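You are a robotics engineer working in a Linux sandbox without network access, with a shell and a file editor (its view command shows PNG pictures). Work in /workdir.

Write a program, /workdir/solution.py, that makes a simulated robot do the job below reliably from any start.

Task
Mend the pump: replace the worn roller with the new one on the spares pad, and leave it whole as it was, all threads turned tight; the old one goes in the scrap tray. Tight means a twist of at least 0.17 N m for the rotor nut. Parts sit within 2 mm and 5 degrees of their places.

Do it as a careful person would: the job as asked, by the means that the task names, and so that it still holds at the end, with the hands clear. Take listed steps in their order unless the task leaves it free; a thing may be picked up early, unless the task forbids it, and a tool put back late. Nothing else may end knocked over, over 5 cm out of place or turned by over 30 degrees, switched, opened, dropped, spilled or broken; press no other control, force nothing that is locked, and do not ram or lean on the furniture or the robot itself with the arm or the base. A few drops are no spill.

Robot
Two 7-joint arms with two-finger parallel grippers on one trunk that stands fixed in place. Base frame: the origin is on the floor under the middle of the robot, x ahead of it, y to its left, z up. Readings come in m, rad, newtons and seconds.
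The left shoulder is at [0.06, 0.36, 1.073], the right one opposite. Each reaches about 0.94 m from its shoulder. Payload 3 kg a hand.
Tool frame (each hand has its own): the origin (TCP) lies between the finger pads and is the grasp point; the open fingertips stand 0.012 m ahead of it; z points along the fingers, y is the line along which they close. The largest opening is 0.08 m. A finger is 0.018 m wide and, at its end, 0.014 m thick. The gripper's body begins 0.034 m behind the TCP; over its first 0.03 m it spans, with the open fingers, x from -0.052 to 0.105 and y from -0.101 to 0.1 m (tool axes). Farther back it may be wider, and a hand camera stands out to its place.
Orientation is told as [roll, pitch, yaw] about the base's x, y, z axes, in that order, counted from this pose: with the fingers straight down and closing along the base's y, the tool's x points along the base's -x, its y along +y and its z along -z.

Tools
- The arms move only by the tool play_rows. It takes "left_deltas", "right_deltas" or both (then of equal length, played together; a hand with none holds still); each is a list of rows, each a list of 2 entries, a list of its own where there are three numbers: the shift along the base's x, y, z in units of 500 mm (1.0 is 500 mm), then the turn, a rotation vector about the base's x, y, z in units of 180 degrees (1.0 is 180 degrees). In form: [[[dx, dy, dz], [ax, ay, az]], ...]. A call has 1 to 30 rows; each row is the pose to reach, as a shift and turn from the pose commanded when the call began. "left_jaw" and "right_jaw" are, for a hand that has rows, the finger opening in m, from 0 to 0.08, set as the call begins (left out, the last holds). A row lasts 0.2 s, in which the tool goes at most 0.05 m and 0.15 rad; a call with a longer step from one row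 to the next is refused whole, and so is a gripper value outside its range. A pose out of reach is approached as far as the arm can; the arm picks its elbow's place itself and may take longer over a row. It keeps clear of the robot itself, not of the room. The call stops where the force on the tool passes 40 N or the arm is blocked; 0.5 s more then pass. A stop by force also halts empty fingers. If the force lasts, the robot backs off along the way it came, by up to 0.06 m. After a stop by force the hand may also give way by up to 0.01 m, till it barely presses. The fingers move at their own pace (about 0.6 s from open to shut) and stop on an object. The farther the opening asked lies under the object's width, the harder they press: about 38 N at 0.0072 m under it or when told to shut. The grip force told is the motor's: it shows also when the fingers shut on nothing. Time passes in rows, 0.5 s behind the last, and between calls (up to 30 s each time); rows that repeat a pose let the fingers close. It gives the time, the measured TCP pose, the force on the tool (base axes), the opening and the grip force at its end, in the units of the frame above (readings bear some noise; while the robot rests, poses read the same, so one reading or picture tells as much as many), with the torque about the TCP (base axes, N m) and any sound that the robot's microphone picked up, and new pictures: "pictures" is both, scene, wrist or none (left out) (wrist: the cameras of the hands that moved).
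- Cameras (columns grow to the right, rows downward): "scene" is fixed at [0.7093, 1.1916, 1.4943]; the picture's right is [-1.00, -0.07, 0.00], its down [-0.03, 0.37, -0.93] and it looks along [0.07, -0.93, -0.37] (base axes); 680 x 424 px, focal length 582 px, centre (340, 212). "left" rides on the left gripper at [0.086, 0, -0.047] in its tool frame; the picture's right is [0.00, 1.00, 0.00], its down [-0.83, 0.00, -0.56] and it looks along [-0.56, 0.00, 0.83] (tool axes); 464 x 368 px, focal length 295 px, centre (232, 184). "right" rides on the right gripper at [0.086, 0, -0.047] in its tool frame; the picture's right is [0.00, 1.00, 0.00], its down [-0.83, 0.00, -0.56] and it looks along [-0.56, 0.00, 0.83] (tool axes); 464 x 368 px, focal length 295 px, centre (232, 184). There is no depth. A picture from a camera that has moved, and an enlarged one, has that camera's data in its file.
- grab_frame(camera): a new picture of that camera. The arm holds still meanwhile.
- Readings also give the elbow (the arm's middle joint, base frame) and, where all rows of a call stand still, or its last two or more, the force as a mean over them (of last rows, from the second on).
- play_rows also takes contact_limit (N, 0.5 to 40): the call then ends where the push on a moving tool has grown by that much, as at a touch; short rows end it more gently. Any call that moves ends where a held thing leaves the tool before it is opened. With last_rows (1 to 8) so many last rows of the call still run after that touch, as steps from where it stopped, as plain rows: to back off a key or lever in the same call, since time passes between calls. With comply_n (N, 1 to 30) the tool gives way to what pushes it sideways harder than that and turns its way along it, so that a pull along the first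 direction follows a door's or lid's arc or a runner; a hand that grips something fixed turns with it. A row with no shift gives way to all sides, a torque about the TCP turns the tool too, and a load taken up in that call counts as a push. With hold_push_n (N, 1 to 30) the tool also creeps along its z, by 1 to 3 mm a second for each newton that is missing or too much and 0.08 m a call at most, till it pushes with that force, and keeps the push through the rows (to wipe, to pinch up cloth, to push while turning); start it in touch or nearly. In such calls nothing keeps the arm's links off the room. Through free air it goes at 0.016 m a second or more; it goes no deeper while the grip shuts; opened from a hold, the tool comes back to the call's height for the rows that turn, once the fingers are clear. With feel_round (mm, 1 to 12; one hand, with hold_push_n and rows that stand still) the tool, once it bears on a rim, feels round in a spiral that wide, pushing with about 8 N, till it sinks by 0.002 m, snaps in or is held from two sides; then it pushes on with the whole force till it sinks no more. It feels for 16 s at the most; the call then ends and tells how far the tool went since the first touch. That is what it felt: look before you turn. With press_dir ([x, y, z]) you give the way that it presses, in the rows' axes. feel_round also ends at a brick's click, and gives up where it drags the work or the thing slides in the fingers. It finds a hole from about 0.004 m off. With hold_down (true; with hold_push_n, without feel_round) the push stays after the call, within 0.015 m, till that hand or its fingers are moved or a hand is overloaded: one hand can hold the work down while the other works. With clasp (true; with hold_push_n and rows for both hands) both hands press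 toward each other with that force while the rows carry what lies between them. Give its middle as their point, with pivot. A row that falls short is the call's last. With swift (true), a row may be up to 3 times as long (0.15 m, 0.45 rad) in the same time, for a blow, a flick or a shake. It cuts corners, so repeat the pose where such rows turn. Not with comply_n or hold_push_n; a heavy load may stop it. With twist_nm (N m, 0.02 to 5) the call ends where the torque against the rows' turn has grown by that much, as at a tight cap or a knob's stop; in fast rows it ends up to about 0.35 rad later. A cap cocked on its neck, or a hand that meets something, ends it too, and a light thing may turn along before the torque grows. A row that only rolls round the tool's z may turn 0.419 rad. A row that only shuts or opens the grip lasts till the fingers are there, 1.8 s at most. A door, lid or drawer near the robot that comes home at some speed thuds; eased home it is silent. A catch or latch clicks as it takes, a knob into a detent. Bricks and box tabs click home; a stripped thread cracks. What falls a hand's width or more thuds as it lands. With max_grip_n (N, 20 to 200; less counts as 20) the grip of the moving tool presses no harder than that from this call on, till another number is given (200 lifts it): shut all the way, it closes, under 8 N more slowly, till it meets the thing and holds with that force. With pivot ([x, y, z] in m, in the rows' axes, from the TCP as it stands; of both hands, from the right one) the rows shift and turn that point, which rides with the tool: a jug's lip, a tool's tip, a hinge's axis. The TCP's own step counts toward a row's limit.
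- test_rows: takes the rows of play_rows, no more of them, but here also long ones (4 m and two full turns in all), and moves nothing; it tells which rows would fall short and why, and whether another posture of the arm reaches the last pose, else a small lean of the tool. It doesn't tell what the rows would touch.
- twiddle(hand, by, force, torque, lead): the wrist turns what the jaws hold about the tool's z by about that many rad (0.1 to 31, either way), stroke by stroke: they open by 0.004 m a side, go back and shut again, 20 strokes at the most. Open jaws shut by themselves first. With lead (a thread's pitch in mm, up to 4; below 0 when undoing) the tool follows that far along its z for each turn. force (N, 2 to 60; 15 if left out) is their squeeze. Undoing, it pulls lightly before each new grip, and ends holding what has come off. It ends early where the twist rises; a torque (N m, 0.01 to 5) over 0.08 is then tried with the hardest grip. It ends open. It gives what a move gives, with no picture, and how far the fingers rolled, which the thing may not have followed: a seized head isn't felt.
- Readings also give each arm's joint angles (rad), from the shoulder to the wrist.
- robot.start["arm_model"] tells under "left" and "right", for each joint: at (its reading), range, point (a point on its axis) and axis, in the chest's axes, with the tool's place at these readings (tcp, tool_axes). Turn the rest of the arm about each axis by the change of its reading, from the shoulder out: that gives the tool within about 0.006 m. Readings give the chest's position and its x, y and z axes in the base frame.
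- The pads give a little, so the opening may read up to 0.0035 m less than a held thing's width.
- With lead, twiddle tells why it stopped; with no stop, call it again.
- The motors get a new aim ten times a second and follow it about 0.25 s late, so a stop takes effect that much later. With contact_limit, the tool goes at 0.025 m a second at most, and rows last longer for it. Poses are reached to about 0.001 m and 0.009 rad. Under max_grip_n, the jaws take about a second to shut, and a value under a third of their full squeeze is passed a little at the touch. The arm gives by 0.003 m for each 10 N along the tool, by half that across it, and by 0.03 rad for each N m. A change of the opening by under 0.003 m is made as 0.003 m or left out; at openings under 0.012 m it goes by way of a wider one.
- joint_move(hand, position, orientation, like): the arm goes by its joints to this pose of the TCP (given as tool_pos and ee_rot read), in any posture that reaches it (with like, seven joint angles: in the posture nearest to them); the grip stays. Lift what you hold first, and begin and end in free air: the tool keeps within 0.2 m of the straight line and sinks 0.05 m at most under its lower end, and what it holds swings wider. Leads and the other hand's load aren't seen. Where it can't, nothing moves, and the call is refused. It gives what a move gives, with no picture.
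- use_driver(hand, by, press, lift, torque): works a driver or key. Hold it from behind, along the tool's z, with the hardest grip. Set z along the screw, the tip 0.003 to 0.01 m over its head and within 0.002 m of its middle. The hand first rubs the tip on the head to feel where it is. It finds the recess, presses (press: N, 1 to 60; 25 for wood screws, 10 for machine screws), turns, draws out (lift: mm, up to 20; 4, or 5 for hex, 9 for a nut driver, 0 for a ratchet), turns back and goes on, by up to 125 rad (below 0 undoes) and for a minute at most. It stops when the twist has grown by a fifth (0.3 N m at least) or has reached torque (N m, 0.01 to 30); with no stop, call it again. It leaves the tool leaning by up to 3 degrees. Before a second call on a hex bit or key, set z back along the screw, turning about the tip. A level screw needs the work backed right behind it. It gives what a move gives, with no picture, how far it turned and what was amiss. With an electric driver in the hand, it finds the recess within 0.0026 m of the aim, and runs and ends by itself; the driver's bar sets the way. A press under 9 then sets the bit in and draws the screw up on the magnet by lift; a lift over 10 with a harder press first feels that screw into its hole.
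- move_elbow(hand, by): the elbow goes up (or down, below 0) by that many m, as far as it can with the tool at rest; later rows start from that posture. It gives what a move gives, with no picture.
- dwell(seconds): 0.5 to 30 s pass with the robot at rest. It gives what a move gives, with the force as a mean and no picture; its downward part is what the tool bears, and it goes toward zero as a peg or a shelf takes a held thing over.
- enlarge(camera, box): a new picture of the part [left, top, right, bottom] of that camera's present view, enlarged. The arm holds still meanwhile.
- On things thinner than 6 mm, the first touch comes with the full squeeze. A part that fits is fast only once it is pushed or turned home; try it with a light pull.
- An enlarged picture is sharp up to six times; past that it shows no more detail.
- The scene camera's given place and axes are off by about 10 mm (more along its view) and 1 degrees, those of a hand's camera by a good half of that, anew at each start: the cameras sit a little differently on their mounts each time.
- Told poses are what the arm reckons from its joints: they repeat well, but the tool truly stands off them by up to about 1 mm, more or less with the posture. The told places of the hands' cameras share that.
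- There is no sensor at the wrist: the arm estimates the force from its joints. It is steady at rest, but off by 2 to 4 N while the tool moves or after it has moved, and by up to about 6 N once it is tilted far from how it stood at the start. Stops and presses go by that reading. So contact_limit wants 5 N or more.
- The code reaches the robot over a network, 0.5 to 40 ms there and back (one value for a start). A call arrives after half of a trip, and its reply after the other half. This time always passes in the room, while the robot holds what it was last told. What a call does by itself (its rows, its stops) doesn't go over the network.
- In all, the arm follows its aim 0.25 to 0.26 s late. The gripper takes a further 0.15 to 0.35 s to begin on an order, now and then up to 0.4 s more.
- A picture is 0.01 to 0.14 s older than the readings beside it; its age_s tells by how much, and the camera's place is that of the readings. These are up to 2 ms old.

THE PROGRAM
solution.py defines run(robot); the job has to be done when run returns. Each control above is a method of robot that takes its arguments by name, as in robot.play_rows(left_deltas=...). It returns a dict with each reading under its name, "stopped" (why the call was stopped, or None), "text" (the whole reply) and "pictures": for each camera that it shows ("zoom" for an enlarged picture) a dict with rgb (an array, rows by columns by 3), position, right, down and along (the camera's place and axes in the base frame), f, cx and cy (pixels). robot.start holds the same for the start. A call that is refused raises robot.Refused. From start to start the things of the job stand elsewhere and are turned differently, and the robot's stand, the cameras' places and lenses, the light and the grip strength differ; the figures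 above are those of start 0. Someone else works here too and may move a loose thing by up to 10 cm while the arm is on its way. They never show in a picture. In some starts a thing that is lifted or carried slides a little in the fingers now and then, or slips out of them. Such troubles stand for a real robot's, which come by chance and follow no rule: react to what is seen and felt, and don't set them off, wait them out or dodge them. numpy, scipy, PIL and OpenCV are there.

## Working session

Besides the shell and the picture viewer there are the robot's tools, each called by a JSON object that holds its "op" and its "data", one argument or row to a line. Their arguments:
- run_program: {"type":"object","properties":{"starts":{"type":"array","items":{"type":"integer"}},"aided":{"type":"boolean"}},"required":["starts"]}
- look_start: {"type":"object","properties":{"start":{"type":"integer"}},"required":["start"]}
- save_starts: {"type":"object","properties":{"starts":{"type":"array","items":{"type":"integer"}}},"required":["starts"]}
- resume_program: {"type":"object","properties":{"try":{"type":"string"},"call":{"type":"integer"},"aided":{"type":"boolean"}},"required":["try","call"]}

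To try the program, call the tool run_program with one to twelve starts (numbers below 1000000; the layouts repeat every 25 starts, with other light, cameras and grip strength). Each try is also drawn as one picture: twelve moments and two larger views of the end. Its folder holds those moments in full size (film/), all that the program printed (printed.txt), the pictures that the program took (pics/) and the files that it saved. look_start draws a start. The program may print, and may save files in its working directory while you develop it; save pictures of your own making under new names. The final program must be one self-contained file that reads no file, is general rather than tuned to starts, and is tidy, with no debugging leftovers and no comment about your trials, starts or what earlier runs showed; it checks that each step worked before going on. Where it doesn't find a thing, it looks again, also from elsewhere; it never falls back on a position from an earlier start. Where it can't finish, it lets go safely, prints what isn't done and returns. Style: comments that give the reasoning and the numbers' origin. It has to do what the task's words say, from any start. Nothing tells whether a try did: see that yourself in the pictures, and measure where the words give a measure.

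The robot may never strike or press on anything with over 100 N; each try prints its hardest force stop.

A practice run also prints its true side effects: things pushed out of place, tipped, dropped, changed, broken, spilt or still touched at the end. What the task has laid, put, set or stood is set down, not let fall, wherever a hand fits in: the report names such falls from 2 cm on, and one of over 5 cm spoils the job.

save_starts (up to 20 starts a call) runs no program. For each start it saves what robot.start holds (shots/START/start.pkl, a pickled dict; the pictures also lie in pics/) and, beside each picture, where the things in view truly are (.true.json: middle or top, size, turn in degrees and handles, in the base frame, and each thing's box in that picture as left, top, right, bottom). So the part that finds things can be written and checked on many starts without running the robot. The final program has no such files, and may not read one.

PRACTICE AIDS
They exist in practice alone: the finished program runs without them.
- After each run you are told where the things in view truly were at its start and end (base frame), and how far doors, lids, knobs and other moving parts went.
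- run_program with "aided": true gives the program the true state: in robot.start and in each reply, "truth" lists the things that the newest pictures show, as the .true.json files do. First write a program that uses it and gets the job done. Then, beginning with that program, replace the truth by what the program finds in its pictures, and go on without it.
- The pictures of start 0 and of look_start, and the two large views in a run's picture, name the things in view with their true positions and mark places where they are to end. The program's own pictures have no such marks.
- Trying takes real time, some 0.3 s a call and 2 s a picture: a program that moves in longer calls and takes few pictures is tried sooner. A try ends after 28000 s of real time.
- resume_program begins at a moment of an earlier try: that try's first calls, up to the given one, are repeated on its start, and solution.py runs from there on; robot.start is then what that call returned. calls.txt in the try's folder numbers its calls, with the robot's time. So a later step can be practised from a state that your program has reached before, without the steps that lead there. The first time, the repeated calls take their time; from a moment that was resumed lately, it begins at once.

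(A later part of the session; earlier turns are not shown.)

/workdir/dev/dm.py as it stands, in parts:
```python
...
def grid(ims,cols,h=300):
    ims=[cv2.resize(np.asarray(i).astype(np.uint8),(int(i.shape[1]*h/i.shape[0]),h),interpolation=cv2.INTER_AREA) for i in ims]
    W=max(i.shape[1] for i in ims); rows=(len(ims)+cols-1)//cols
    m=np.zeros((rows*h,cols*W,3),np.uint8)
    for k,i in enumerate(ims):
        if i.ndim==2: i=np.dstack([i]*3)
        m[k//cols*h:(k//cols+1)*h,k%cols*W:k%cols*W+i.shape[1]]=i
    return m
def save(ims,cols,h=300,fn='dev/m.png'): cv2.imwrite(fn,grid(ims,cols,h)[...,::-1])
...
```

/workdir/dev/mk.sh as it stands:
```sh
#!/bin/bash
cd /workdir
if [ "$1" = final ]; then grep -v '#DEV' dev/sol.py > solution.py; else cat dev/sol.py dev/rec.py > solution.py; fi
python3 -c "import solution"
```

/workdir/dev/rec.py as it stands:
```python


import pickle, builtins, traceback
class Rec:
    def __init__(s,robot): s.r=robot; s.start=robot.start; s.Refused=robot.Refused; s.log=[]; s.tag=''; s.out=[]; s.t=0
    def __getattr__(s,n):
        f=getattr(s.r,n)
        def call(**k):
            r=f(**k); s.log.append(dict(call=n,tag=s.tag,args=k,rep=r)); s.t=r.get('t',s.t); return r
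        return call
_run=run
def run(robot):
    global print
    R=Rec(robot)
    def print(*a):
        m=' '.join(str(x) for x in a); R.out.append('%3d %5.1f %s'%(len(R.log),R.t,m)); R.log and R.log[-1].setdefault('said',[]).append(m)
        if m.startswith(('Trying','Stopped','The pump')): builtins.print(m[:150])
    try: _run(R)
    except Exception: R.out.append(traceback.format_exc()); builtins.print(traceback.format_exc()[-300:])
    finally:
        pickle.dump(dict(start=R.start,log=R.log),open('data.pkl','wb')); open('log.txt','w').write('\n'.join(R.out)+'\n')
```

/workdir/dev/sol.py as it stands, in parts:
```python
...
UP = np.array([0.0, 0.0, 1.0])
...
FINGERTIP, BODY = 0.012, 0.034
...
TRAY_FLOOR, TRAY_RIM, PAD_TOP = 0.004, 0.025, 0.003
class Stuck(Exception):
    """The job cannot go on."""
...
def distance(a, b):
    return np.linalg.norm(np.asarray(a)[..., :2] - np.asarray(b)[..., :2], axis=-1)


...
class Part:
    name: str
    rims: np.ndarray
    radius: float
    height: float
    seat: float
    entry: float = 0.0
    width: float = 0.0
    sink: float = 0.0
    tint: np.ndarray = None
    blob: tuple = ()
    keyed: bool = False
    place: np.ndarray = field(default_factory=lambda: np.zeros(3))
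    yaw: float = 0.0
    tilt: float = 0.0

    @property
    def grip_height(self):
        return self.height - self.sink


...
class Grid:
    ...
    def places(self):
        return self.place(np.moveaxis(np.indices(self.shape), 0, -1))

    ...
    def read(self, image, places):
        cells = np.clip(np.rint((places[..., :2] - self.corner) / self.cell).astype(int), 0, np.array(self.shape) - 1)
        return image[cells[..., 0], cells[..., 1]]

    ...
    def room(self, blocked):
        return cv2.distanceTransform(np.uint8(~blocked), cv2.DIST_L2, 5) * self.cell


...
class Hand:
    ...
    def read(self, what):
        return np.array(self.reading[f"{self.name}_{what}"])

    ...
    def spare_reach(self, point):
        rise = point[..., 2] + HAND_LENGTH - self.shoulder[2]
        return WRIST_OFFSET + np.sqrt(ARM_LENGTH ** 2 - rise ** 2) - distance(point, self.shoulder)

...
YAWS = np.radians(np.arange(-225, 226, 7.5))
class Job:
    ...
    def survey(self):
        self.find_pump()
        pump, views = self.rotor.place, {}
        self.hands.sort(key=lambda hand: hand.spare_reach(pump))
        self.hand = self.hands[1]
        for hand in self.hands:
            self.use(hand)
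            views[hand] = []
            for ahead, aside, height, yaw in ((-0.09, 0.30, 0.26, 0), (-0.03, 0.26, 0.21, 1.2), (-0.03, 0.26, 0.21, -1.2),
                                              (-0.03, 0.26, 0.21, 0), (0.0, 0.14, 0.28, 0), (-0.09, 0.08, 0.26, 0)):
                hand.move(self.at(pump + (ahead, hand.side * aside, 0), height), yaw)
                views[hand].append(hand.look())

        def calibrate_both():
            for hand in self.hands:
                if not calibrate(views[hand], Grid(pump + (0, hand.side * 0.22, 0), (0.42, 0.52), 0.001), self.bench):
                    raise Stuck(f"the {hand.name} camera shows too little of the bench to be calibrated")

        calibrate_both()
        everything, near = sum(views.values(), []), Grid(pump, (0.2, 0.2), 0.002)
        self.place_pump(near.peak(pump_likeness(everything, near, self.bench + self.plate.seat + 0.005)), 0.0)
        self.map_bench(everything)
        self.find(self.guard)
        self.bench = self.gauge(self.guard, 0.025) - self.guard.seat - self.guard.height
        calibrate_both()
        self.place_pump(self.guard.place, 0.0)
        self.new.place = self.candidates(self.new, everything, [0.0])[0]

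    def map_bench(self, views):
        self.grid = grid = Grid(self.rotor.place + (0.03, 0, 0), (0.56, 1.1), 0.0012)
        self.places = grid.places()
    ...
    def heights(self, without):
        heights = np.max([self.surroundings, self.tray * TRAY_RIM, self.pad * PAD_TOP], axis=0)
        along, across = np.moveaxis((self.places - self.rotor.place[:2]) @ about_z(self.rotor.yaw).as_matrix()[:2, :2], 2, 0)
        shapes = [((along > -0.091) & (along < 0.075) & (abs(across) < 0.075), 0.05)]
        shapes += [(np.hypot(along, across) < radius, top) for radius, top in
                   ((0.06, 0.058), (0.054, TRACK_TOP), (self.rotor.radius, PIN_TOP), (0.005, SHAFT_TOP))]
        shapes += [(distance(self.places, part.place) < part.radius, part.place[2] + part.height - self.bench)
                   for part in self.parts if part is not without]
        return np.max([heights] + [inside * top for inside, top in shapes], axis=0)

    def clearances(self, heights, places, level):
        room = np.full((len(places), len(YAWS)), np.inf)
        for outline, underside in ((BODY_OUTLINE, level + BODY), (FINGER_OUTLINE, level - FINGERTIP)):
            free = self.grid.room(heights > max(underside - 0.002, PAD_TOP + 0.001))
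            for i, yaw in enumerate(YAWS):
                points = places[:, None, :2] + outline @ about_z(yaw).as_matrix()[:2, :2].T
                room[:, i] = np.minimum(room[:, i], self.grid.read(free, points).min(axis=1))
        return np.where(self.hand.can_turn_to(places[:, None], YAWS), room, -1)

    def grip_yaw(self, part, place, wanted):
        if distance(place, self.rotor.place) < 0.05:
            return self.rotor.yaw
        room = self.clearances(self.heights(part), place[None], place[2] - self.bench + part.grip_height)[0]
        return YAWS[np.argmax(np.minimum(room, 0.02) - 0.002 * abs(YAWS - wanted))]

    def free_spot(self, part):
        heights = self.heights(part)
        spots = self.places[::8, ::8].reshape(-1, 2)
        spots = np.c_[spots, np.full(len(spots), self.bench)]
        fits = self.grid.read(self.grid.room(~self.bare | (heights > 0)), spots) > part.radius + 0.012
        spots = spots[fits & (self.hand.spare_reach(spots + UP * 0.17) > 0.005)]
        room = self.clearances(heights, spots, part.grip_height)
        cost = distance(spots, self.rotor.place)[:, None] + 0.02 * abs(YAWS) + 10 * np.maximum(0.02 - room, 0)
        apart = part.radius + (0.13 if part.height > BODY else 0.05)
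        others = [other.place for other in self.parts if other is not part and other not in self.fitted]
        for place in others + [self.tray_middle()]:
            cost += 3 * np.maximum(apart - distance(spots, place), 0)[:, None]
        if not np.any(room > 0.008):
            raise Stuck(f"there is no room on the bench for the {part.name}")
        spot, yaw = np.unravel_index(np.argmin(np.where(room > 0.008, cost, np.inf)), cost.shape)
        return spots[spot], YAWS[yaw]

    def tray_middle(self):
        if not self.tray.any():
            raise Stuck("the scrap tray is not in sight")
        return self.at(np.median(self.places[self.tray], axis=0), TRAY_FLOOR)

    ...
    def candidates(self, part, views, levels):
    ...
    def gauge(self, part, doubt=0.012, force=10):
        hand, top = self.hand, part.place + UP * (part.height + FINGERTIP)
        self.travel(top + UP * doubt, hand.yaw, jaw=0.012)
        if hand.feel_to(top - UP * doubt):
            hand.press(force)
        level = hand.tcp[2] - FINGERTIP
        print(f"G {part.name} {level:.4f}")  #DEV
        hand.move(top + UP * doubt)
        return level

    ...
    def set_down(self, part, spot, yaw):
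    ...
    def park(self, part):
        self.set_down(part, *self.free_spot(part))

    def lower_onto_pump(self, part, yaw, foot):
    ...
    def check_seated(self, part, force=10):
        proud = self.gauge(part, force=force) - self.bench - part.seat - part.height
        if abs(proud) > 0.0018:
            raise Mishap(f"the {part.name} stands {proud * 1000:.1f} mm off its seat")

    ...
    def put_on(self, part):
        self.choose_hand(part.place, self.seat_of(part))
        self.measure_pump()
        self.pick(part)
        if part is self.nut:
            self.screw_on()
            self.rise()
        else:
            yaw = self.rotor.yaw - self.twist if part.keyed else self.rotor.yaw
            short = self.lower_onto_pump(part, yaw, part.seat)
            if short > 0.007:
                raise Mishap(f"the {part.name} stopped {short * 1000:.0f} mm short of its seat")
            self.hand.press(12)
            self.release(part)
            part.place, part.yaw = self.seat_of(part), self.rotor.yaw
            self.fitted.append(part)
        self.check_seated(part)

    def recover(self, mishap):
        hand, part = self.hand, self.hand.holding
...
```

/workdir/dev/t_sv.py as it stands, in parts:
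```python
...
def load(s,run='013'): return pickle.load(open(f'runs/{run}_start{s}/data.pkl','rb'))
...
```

View /workdir/runs/014_start101/film.png

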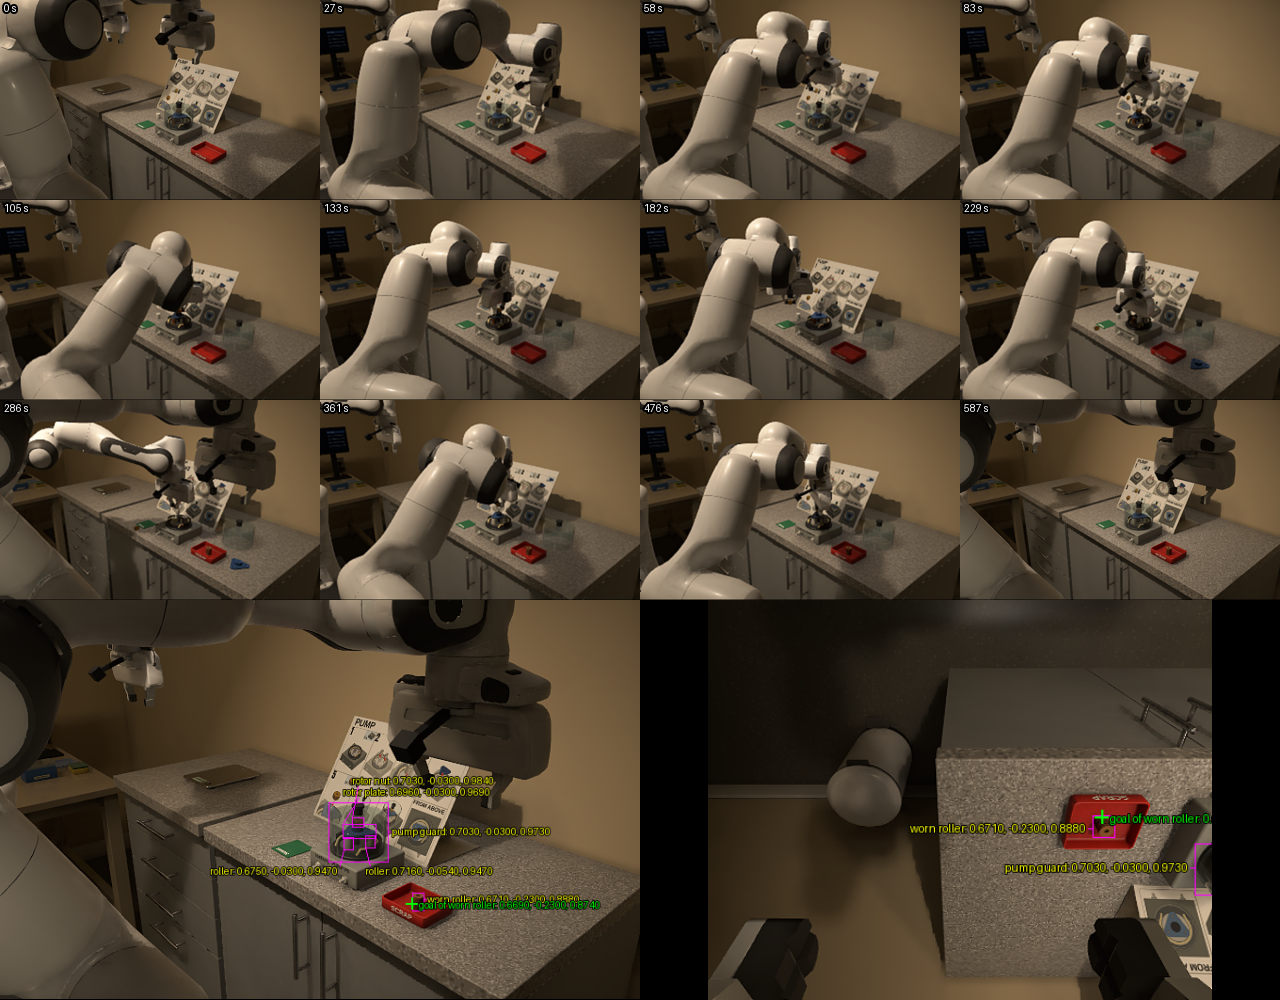

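```bash
cd /workdir; sed -n 325,336p runs/014_start101/calls.txt | cut -c1-200; ls runs/003_start3/pics | head -30; ls runs/004_start3/pics | head; cat dev/h.py | head -60; python3 - <<'E'
import pickle
D=pickle.load(open('runs/014_start101/data.pkl','rb'))
for i in (28,42,305,322,333):
    r=D['log'][i]['rep']
    print(i,[(t['name'],t.get('centre'),t.get('turn'), t.get('tilt')) for t in (r.get('truth') or {}).get('things',[])] if isinstance(r.get('truth'),dict) else r.get('truth'))
E
```

```text
325 570.2 s play_rows
326 572.3 s play_rows
327 574.4 s play_rows
328 575.1 s play_rows
329 576.4 s play_rows
330 577.1 s play_rows
331 580.0 s play_rows
332 582.1 s play_rows
333 582.9 s play_rows
334 583.6 s play_rows
335 587.5 s play_rows
000_left.json
000_left.png
000_right.json
000_right.png
000_scene.json
000_scene.png
001_zoom.json
001_zoom.png
002_zoom.json
002_zoom.png
005_left.json
005_left.png
007_left.json
007_left.png
008_zoom.json
008_zoom.png
009_left.json
009_left.png
010_zoom.json
010_zoom.png
000_left.json
000_left.png
000_right.json
000_right.png
000_scene.json
000_scene.png
003_left.json
003_left.png
007_left.json
007_left.png
def brief(r,tag='',h='left'):
    ex=[l[:70] for l in r['text'].split('\n') if not l.startswith(('right','chest','left','t:','stops so'))]
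    print(tag,'t',r['t'],r[h+'_tool_pos'],r[h+'_ee_rot'],'F',r[h+'_wrist_force'],'T',r[h+'_torque'][2],'gap',r[h+'_finger_gap'],r[h+'_finger_force'],ex)
def tr(robot,*names):
    r=robot.grab_frame(camera='left')
    for n in names: print('      ',[(t['name'],t['centre'],t['yaw'],t['tilt']) for t in truth(r,n) if not (n=='roller' and abs(t['centre'][0]-0.717)<0.001)])
    return r
def roll(robot,L,ang,dz,jaw,pre=0,**kw):
    n=int(np.ceil(abs(ang)/0.41))
    rows=[[[0,0,0],[0,0,0]]]*pre+[[[0,0,dz*(i+1)/n/0.5],[0,0,ang*(i+1)/n/np.pi]] for i in range(n)]
    r=robot.play_rows(left_deltas=rows,left_jaw=jaw,**kw); L.last=r
    if r['stopped']: L.sync()
    else: L.p=L.p+[0,0,dz]; L.R=E(0,0,ang)*L.R
    return r
28 [{'name': 'roller', 'centre': [0.717, -0.006, 0.947], 'size': [0.021, 0.021, 0.028], 'yaw': -90.0, 'tilt': 0, 'foot_top_z': [0.933, 0.961]}, {'name': 'roller', 'centre': [0.717, -0.054, 0.947], 'size': [0.021, 0.021, 0.028], 'yaw': -90.0, 'tilt': 0, 'foot_top_z': [0.933, 0.961]}, {'name': 'roller', 'centre': [0.753, 0.168, 0.884], 'size': [0.021, 0.021, 0.028], 'yaw': -36.0, 'tilt': 0, 'foot_top_z': [0.87, 0.898]}, {'name': 'rotor plate', 'centre': [0.696, -0.03, 0.969], 'size': [0.074, 0.067, 0.016], 'yaw': -90.0, 'tilt': 0, 'foot_top_z': [0.961, 0.977]}, {'name': 'rotor nut', 'centre': [0.703, -0.03, 0.984], 'size': [0.025, 0.025, 0.014], 'yaw': -90.0, 'tilt': 0, 'foot_top_z': [0.977, 0.991]}, {'name': 'pump guard', 'centre': [0.703, -0.03, 0.972], 'size': [0.126, 0.126, 0.104], 'yaw': -90.0, 'tilt': 0, 'foot_top_z': [0.92, 1.024]}, {'name': 'worn roller', 'centre': [0.675, -0.03, 0.947], 'size': [0.021, 0.021, 0.028], 'yaw': -90.0, 'tilt': 0, 'foot_top_z': [0.933, 0.961]}, {'name': 'scrap', 'top': [0.668, -0.23, 0.874], 'size': [0.104, 0.084], 'yaw': -90.0}, {'name':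 'peristaltic pump', 'centre': [0.695, -0.03, 0.93], 'size': [0.15, 0.166, 0.12], 'yaw': -90.0, 'tilt': 0, 'foot_top_z': [0.87, 0.99]}, {'name': 'leaflet', 'centre': [0.925, 0.071, 1.003], 'size': [0.42, 0.193, 0.265], 'yaw': -93.0, 'tilt': 0, 'foot_top_z': [0.87, 1.135]}, {'name': 'spares pad', 'centre': [0.658, 0.15, 0.871], 'size': [0.07, 0.08, 0.003], 'yaw': -90.0, 'tilt': 0, 'foot_top_z': [0.87, 0.873]}, {'name': 'scrap tray', 'centre': [0.668, -0.23, 0.882], 'size': [0.11, 0.09, 0.025], 'yaw': -90.0, 'tilt': 0, 'foot_top_z': [0.87, 0.895]}]
42 [{'name': 'roller', 'centre': [0.717, -0.006, 0.947], 'size': [0.021, 0.021, 0.028], 'yaw': -90.0, 'tilt': 0, 'foot_top_z': [0.933, 0.961]}, {'name': 'roller', 'centre': [0.717, -0.054, 0.947], 'size': [0.021, 0.021, 0.028], 'yaw': -90.0, 'tilt': 0, 'foot_top_z': [0.933, 0.961]}, {'name': 'roller', 'centre': [0.753, 0.168, 0.884], 'size': [0.021, 0.021, 0.028], 'yaw': -36.0, 'tilt': 0, 'foot_top_z': [0.87, 0.898]}, {'name': 'rotor plate', 'centre': [0.696, -0.03, 0.969], 'size': [0.074, 0.067, 0.016], 'yaw': -90.0, 'tilt': 0, 'foot_top_z': [0.961, 0.977]}, {'name': 'rotor nut', 'centre': [0.703, -0.03, 0.984], 'size': [0.025, 0.025, 0.014], 'yaw': -90.0, 'tilt': 0, 'foot_top_z': [0.977, 0.991]}, {'name': 'pump guard', 'centre': [0.703, -0.03, 0.972], 'size': [0.126, 0.126, 0.104], 'yaw': -90.0, 'tilt': 0, 'foot_top_z': [0.92, 1.024]}, {'name': 'worn roller', 'centre': [0.675, -0.03, 0.947], 'size': [0.021, 0.021, 0.028], 'yaw': -90.0, 'tilt': 0, 'foot_top_z': [0.933, 0.961]}, {'name': 'scrap', 'top': [0.668, -0.23, 0.874], 'size': [0.104, 0.084], 'yaw': -90.0}, {'name': 'peristaltic pump', 'centre': [0.695, -0.03, 0.93], 'size': [0.15, 0.166, 0.12], 'yaw': -90.0, 'tilt': 0, 'foot_top_z': [0.87, 0.99]}, {'name': 'leaflet', 'centre':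 [0.925, 0.071, 1.003], 'size': [0.42, 0.193, 0.265], 'yaw': -93.0, 'tilt': 0, 'foot_top_z': [0.87, 1.135]}, {'name': 'spares pad', 'centre': [0.658, 0.15, 0.871], 'size': [0.07, 0.08, 0.003], 'yaw': -90.0, 'tilt': 0, 'foot_top_z': [0.87, 0.873]}, {'name': 'scrap tray', 'centre': [0.668, -0.23, 0.882], 'size': [0.11, 0.09, 0.025], 'yaw': -90.0, 'tilt': 0, 'foot_top_z': [0.87, 0.895]}]
305 [{'name': 'roller', 'centre': [0.716, -0.006, 0.947], 'size': [0.021, 0.021, 0.028], 'yaw': -91.0, 'tilt': 0, 'foot_top_z': [0.933, 0.961]}, {'name': 'roller', 'centre': [0.716, -0.054, 0.947], 'size': [0.021, 0.021, 0.028], 'yaw': -90.0, 'tilt': 0, 'foot_top_z': [0.933, 0.961]}, {'name': 'roller', 'centre': [0.675, -0.03, 0.947], 'size': [0.021, 0.021, 0.028], 'yaw': -36.0, 'tilt': 0, 'foot_top_z': [0.933, 0.961]}, {'name': 'rotor plate', 'centre': [0.696, -0.03, 0.969], 'size': [0.074, 0.067, 0.016], 'yaw': -90.0, 'tilt': 0, 'foot_top_z': [0.961, 0.977]}, {'name': 'rotor nut', 'centre': [0.703, -0.03, 0.984], 'size': [0.025, 0.025, 0.014], 'yaw': 160.0, 'tilt': 0, 'foot_top_z': [0.977, 0.991]}, {'name': 'pump guard', 'centre': [0.833, -0.249, 0.922], 'size': [0.126, 0.126, 0.104], 'yaw': -90.0, 'tilt': 0, 'foot_top_z': [0.87, 0.974]}, {'name': 'worn roller', 'centre': [0.671, -0.23, 0.888], 'size': [0.021, 0.021, 0.028], 'yaw': -89.0, 'tilt': 0, 'foot_top_z': [0.874, 0.902]}, {'name': 'scrap', 'top': [0.669, -0.23, 0.874], 'size': [0.104, 0.084], 'yaw': -90.0}, {'name': 'peristaltic pump', 'centre': [0.695, -0.03, 0.93], 'size': [0.15, 0.166, 0.12], 'yaw': -90.0, 'tilt': 0, 'foot_top_z': [0.87, 0.99]}, {'name': 'spares pad', 'centre': [0.662, 0.151, 0.871], 'size': [0.07, 0.08, 0.003], 'yaw': -93.0, 'tilt': 0, 'foot_top_z': [0.87, 0.873]}, {'name': 'leaflet', 'centre': [0.925, 0.071,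 1.003], 'size': [0.42, 0.193, 0.265], 'yaw': -93.0, 'tilt': 0, 'foot_top_z': [0.87, 1.135]}, {'name': 'scrap tray', 'centre': [0.669, -0.23, 0.882], 'size': [0.11, 0.09, 0.025], 'yaw': -90.0, 'tilt': 0, 'foot_top_z': [0.87, 0.895]}]
322 [{'name': 'roller', 'centre': [0.716, -0.006, 0.947], 'size': [0.021, 0.021, 0.028], 'yaw': -91.0, 'tilt': 0, 'foot_top_z': [0.933, 0.961]}, {'name': 'roller', 'centre': [0.716, -0.054, 0.947], 'size': [0.021, 0.021, 0.028], 'yaw': -90.0, 'tilt': 0, 'foot_top_z': [0.933, 0.961]}, {'name': 'roller', 'centre': [0.675, -0.03, 0.947], 'size': [0.021, 0.021, 0.028], 'yaw': -36.0, 'tilt': 0, 'foot_top_z': [0.933, 0.961]}, {'name': 'rotor plate', 'centre': [0.696, -0.03, 0.969], 'size': [0.074, 0.067, 0.016], 'yaw': -90.0, 'tilt': 0, 'foot_top_z': [0.961, 0.977]}, {'name': 'rotor nut', 'centre': [0.703, -0.03, 0.984], 'size': [0.025, 0.025, 0.014], 'yaw': 160.0, 'tilt': 0, 'foot_top_z': [0.977, 0.991]}, {'name': 'pump guard', 'centre': [0.702, -0.03, 1.008], 'size': [0.126, 0.126, 0.104], 'yaw': -90.0, 'tilt': 1, 'foot_top_z': [0.955, 1.06]}, {'name': 'worn roller', 'centre': [0.671, -0.23, 0.888], 'size': [0.021, 0.021, 0.028], 'yaw': -89.0, 'tilt': 0, 'foot_top_z': [0.874, 0.902]}, {'name': 'scrap', 'top': [0.669, -0.23, 0.874], 'size': [0.104, 0.084], 'yaw': -90.0}, {'name': 'peristaltic pump', 'centre': [0.695, -0.03, 0.93], 'size': [0.15, 0.166, 0.12], 'yaw': -90.0, 'tilt': 0, 'foot_top_z': [0.87, 0.99]}, {'name': 'leaflet', 'centre': [0.925, 0.071, 1.003], 'size': [0.42, 0.193, 0.265], 'yaw': -93.0, 'tilt': 0, 'foot_top_z': [0.87, 1.135]}, {'name': 'spares pad', 'centre': [0.662, 0.151, 0.871], 'size': [0.07, 0.08, 0.003], 'yaw': -93.0, 'tilt': 0, 'foot_top_z': [0.87, 0.873]}, {'name': 'scrap tray', 'centre': [0.669, -0.23, 0.882], 'size':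 [0.11, 0.09, 0.025], 'yaw': -90.0, 'tilt': 0, 'foot_top_z': [0.87, 0.895]}]
333 [{'name': 'roller', 'centre': [0.716, -0.006, 0.947], 'size': [0.021, 0.021, 0.028], 'yaw': -91.0, 'tilt': 0, 'foot_top_z': [0.933, 0.961]}, {'name': 'roller', 'centre': [0.716, -0.054, 0.947], 'size': [0.021, 0.021, 0.028], 'yaw': -90.0, 'tilt': 0, 'foot_top_z': [0.933, 0.961]}, {'name': 'roller', 'centre': [0.675, -0.03, 0.947], 'size': [0.021, 0.021, 0.028], 'yaw': -36.0, 'tilt': 0, 'foot_top_z': [0.933, 0.961]}, {'name': 'rotor plate', 'centre': [0.696, -0.03, 0.969], 'size': [0.074, 0.067, 0.016], 'yaw': -90.0, 'tilt': 0, 'foot_top_z': [0.961, 0.977]}, {'name': 'rotor nut', 'centre': [0.703, -0.03, 0.984], 'size': [0.025, 0.025, 0.014], 'yaw': 160.0, 'tilt': 0, 'foot_top_z': [0.977, 0.991]}, {'name': 'pump guard', 'centre': [0.703, -0.03, 0.973], 'size': [0.126, 0.126, 0.104], 'yaw': -91.0, 'tilt': 0, 'foot_top_z': [0.921, 1.025]}, {'name': 'worn roller', 'centre': [0.671, -0.23, 0.888], 'size': [0.021, 0.021, 0.028], 'yaw': -89.0, 'tilt': 0, 'foot_top_z': [0.874, 0.902]}, {'name': 'scrap', 'top': [0.669, -0.23, 0.874], 'size': [0.104, 0.084], 'yaw': -90.0}, {'name': 'peristaltic pump', 'centre': [0.695, -0.03, 0.93], 'size': [0.15, 0.166, 0.12], 'yaw': -90.0, 'tilt': 0, 'foot_top_z': [0.87, 0.99]}, {'name': 'leaflet', 'centre': [0.925, 0.071, 1.003], 'size': [0.42, 0.193, 0.265], 'yaw': -93.0, 'tilt': 0, 'foot_top_z': [0.87, 1.135]}, {'name': 'spares pad', 'centre': [0.662, 0.151, 0.871], 'size': [0.07, 0.08, 0.003], 'yaw': -93.0, 'tilt': 0, 'foot_top_z': [0.87, 0.873]}, {'name': 'scrap tray', 'centre': [0.669, -0.23, 0.882], 'size': [0.11, 0.09, 0.025], 'yaw': -90.0, 'tilt': 0, 'foot_top_z': [0.87, 0.895]}]
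```

```bash
cd /workdir; cat > solution.py <<'E'
import numpy as np
def run(robot):
    def tr():
        r=robot.grab_frame(camera='right')
        print('   ',[(t['name'],t['centre'],t['foot_top_z'],t['yaw']) for t in r['truth'] if t['name']=='pump guard'])
    z=[[[0,0,0],[0,0,0]]]
    for f in (15,18,21,24,27,30):
        r=robot.play_rows(right_deltas=z*10,hold_push_n=f)
        print(f,r['t'],r['right_tool_pos'],r['right_wrist_force'],r['right_finger_gap'],r['stopped'],r.get('heard'))
        tr()
    r=robot.play_rows(right_deltas=[[[0,0,0.001*i/0.5],[0,0,0]] for i in range(1,4)])
    print(r['t'],r['right_tool_pos'],r['right_wrist_force'],r['right_finger_gap'],r['stopped'],r.get('heard')); tr()
E
```

```text
(no output)
```

{"op": "resume_program", "data": {
  "try": "014_start101",
  "call": 326,
  "aided": true
}}

```text
start 101: the program ran to its end; ended at 589 s after 14 calls; force stops 0; side effects: pp guard is still touched; picture: runs/015_start101/film.png
truly, at the start (base frame, m): roller middle [0.717, -0.006, 0.947], turned -90.0 degrees; roller middle [0.717, -0.054, 0.947], turned -90.0 degrees; roller middle [0.753, 0.168, 0.884], turned -36.0 degrees; rotor plate middle [0.696, -0.03, 0.969], turned -90.0 degrees; rotor nut middle [0.703, -0.03, 0.984], turned -90.0 degrees; pump guard middle [0.703, -0.03, 0.972], turned -90.0 degrees; worn roller middle [0.675, -0.03, 0.947], turned -90.0 degrees; scrap top [0.668, -0.23, 0.874], turned -90.0 degrees; scrap tray middle [0.668, -0.23, 0.882], turned -90.0 degrees; spares pad middle [0.658, 0.15, 0.871], turned -90.0 degrees; peristaltic pump middle [0.695, -0.03, 0.93], turned -90.0 degrees
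truly, at the end (base frame, m): roller middle [0.716, -0.006, 0.947], turned -91.0 degrees; roller middle [0.716, -0.054, 0.947], turned -90.0 degrees; roller middle [0.675, -0.03, 0.947], turned -36.0 degrees; rotor plate middle [0.696, -0.03, 0.969], turned -90.0 degrees; rotor nut middle [0.703, -0.03, 0.984], turned 160.0 degrees; pump guard middle [0.703, -0.03, 0.972], turned -91.0 degrees; worn roller middle [0.671, -0.23, 0.888], turned -89.0 degrees; scrap top [0.669, -0.23, 0.874], turned -90.0 degrees; peristaltic pump middle [0.695, -0.03, 0.93], turned -90.0 degrees; spares pad middle [0.662, 0.151, 0.871], turned -93.0 degrees; leaflet middle [0.925, 0.071, 1.003], turned -93.0 degrees; scrap tray middle [0.669, -0.23, 0.882], turned -90.0 degrees
truly, parts that move: left lab cupboard door turns from 0 (shut) to 108 (open) degrees: 0 at the start, 0 to 0 on the way, 0 at the end; right lab cupboard door turns from 0 (shut) to 108 (open) degrees: 0 at the start, 0 to 0 on the way, 0 at the end
15 574.8 [0.7019, -0.0297, 1.0177] [-2.5, -0.6, 13.3] 0.0276 None None
    [('pump guard', [0.703, -0.03, 0.973], [0.921, 1.025], -91.0)]
18 577.3 [0.7022, -0.0297, 1.0176] [-3.2, -1.0, 16.3] 0.0276 None None
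    [('pump guard', [0.703, -0.03, 0.973], [0.921, 1.025], -91.0)]
21 579.9 [0.7021, -0.0296, 1.0176] [-2.8, -2.0, 19.3] 0.0276 None None
    [('pump guard', [0.703, -0.03, 0.973], [0.921, 1.025], -91.0)]
24 582.4 [0.702, -0.0301, 1.0165] [-8.7, -4.1, 21.7] 0.0276 None snap
    [('pump guard', [0.703, -0.03, 0.972], [0.92, 1.024], -91.0)]
27 584.9 [0.7021, -0.0301, 1.0164] [-9.6, -4.4, 24.7] 0.0276 None None
    [('pump guard', [0.703, -0.03, 0.972], [0.92, 1.024], -91.0)]
30 587.4 [0.7021, -0.03, 1.0164] [-10.5, -5.2, 27.9] 0.0276 None None
    [('pump guard', [0.703, -0.03, 0.972], [0.92, 1.024], -91.0)]
588.6 [0.7021, -0.03, 1.0163] [-7.9, -5.3, 24.6] 0.0276 None None
    [('pump guard', [0.703, -0.03, 0.972], [0.92, 1.024], -91.0)]
```

```bash
cd /workdir; python3 - <<'E'
import re
s=open('dev/sol.py').read()
s=s.replace("""    tilt: float = 0.0

    @property""","""    spot: np.ndarray = None

    @property""")
s=s.replace("""        shapes += [(distance(self.places, part.place) < part.radius, part.place[2] + part.height - self.bench)
                   for part in self.parts if part is not without]
""","""        shapes += [(distance(self.places, place) < part.radius, place[2] + part.height - self.bench)
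                   for part in self.parts if part is not without for place in (part.place, part.spot) if place is not None]
""")
s=s.replace("free = self.grid.room(heights > max(underside - 0.002, PAD_TOP + 0.001))","free = self.grid.room(heights > max(underside - 0.002, 0.001))")
s=s.replace("""        fits = self.grid.read(self.grid.room(~self.bare | (heights > 0)), spots) > part.radius + 0.012
        spots = spots[fits & (self.hand.spare_reach(spots + UP * 0.17) > 0.005)]
""","""        fits = self.grid.read(self.grid.room(~self.bare | (heights > 0)), spots) > part.radius + 0.008
        spots = spots[fits & (self.hand.spare_reach(spots + UP * (part.height + 0.04)) > 0.005)]
""")
s=s.replace("""        others = [other.place for other in self.parts if other is not part and other not in self.fitted]
        for place in others + [self.tray_middle()]:""","""        others = [other.spot if other in self.fitted else other.place for other in self.parts if other is not part]
        for place in [place for place in others if place is not None] + [self.tray_middle()]:""")
s=s.replace("""        return spots[spot], YAWS[yaw]
""","""        return spots[spot]
""")
s=s.replace("""        self.new.place = self.candidates(self.new, everything, [0.0])[0]
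""","""        self.new.place = self.candidates(self.new, everything, [0.0])[0]
        for part in (self.guard, self.plate, self.nut):
            part.spot = self.free_spot(part)
""")
s=s.replace("""        self.set_down(part, *self.free_spot(part))
""","""        spot, part.spot = self.free_spot(part), None
        self.set_down(part, spot, self.grip_yaw(part, spot, 0.0))
""")
s=s.replace("""        self.check_seated(part)

""","""        self.check_seated(part, 30 if part is self.guard else 10)

""")
s=s.replace("""        print(f"G {part.name} {level:.4f}")  #DEV""","""        print(f"G {part.name} {level:.4f} {hand.reading.get('heard')}")  #DEV""")
open('dev/sol.py','w').write(s)
E
dev/mk.sh
cat > dev/replay.py <<'E'
"""Replay a recorded run's survey through the current program."""
import sys,pickle,importlib,numpy as np
sys.path.insert(0,'dev'); import sol
class End(Exception): pass
class Rep:
    class Refused(Exception): pass
    def __init__(s,run): s.D=pickle.load(open(f'runs/{run}/data.pkl','rb')); s.start=s.D['start']; s.i=0
    def __getattr__(s,n):
        def call(**k):
            l=s.D['log'][s.i]; s.i+=1
            if l['call']!=n: raise End(f'{s.i} {n} vs {l["call"]}')
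            return l['rep']
        return call
def surveyed(run):
    R=Rep(run); J=sol.Job(R); J.survey(); return R,J
def draw(J):
    import cv2
    h=J.heights(None); im=np.zeros(h.shape+(3,),np.uint8); im[J.table]=(70,70,70); im[J.bare]=(130,130,130)
    im[(h>0)&J.table]=(60,60,200); im[J.tray]=(255,0,0); im[J.pad]=(0,200,0)
    for hand,c in ((J.hands[0],(0,255,255)),(J.hands[1],(255,255,0))):
        sp=hand.spare_reach(np.insert(J.places,2,J.bench+0.06,axis=2)); im[abs(sp)<0.0008]=c
    return im[::-1,::-1]
if __name__=='__main__':
    import dm; ims=[]
    for run in sys.argv[1:]:
        R,J=surveyed(run); ims.append(draw(J)); print(run,[np.round(p.spot[:2]-J.rotor.place[:2],3).tolist() for p in (J.guard,J.plate,J.nut)])
    dm.save(ims,3,260)
E
time python3 dev/replay.py 014_start100 014_start101 014_start123
```

```text
M guard [0.8036 0.1209 0.92  ] 0.000 q1.00
G guard 1.0246 None
014_start100 [[-0.042, 0.344], [0.054, 0.229], [-0.109, -0.203]]
M guard [ 0.7018 -0.0303  0.92  ] 0.000 q0.88
G guard 1.0241 None
014_start101 [[0.14, -0.277], [0.063, -0.171], [-0.11, -0.2]]
M guard [0.7018 0.1183 0.92  ] 0.000 q0.96
G guard 1.0243 None
014_start123 [[-0.052, 0.304], [0.082, 0.189], [-0.11, -0.195]]
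real	0m15.630s
user	0m16.300s
sys	0m0.405s
```

View /workdir/dev/m.png

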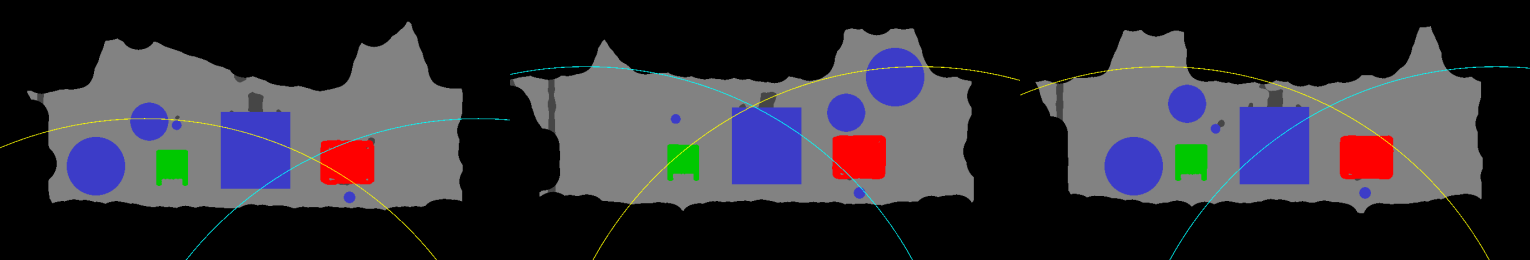

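```bash
cd /workdir; python3 - <<'E'
s=open('dev/sol.py').read()
s=s.replace("""        apart = part.radius + (0.13 if part.height > BODY else 0.05)
""","""        cost += 4 * np.maximum(0.07 - self.grid.read(self.grid.room(~self.table), spots), 0)[:, None]
        apart = part.radius + (0.13 if part.height > BODY else 0.06)
""")
s=s.replace("cost += 3 * np.maximum(apart - distance(spots, place), 0)[:, None]","cost += 5 * np.maximum(apart - distance(spots, place), 0)[:, None]")
s=s.replace("10 * np.maximum(0.02 - room, 0)","10 * np.maximum(0.015 - room, 0)")
open('dev/sol.py','w').write(s)
E
dev/mk.sh; python3 dev/replay.py 014_start100 014_start101 014_start123 | grep 014
```

```text
014_start100 [[-0.042, 0.344], [0.054, 0.229], [-0.109, -0.194]]
014_start101 [[0.14, -0.277], [0.063, -0.162], [-0.004, -0.315]]
014_start123 [[-0.052, 0.304], [0.111, 0.256], [-0.043, -0.281]]
```

View /workdir/dev/m.png

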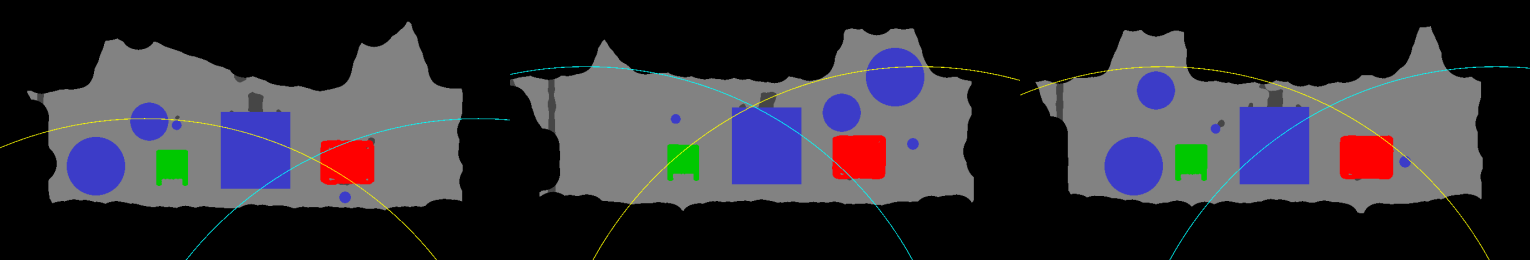

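```bash
cd /workdir; python3 - <<'E'
s=open('dev/sol.py').read()
a=s.index("    def free_spot(self, part):"); b=s.index("    def tray_middle(self):")
s=s[:a]+'''    def free_spot(self, part):
        heights, grid = self.heights(part), self.grid
        others = [other.spot if other in self.fitted else other.place for other in self.parts if other is not part]
        others = [place for place in others if place is not None] + [self.tray_middle()]
        apart = part.radius + (0.13 if part.height > BODY else 0.06)
        choices = []
        for floor, ground, margin in ((0, self.bare, part.radius + 0.008), (PAD_TOP, self.pad, max(0.025, 0.7 * part.radius))):
            fits = (grid.room(~ground) > margin) & (grid.room(heights > floor) > part.radius + 0.008)
            spots = np.insert(self.places[::5, ::5][fits[::5, ::5]], 2, self.bench + floor, axis=1)
            spots = spots[self.hand.spare_reach(spots + UP * (part.height + 0.04)) > 0.005]
            room = self.clearances(heights, spots, floor + part.grip_height)
            cost = (distance(spots, self.rotor.place)
                    + np.min(0.02 * abs(YAWS) + 10 * np.maximum(0.015 - room, 0), axis=1)
                    + 4 * np.maximum(0.07 - grid.read(grid.room(~self.table), spots), 0)
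                    + 5 * sum(np.maximum(apart - distance(spots, place), 0) for place in others))
            choices += [(cost[i], spots[i]) for i in np.flatnonzero(room.max(axis=1) > 0.008)]
        if not choices:
            raise Stuck(f"there is no room on the bench for the {part.name}")
        return min(choices, key=lambda choice: choice[0])[1]

'''+s[b:]
s=s.replace("free = self.grid.room(heights > max(underside - 0.002, 0.001))","free = self.grid.room(heights > max(underside - 0.0015, 0))")
open('dev/sol.py','w').write(s)
E
dev/mk.sh; time python3 dev/replay.py 014_start100 014_start101 014_start123 | grep 014
```

```text
014_start100 [[-0.046, 0.339], [-0.04, 0.177], [0.05, 0.219]]
014_start101 [[0.142, -0.276], [0.064, -0.168], [-0.032, 0.186]]
014_start123 [[-0.044, 0.308], [0.118, 0.26], [0.034, -0.184]]
real	0m15.177s
user	0m15.816s
sys	0m0.368s
```

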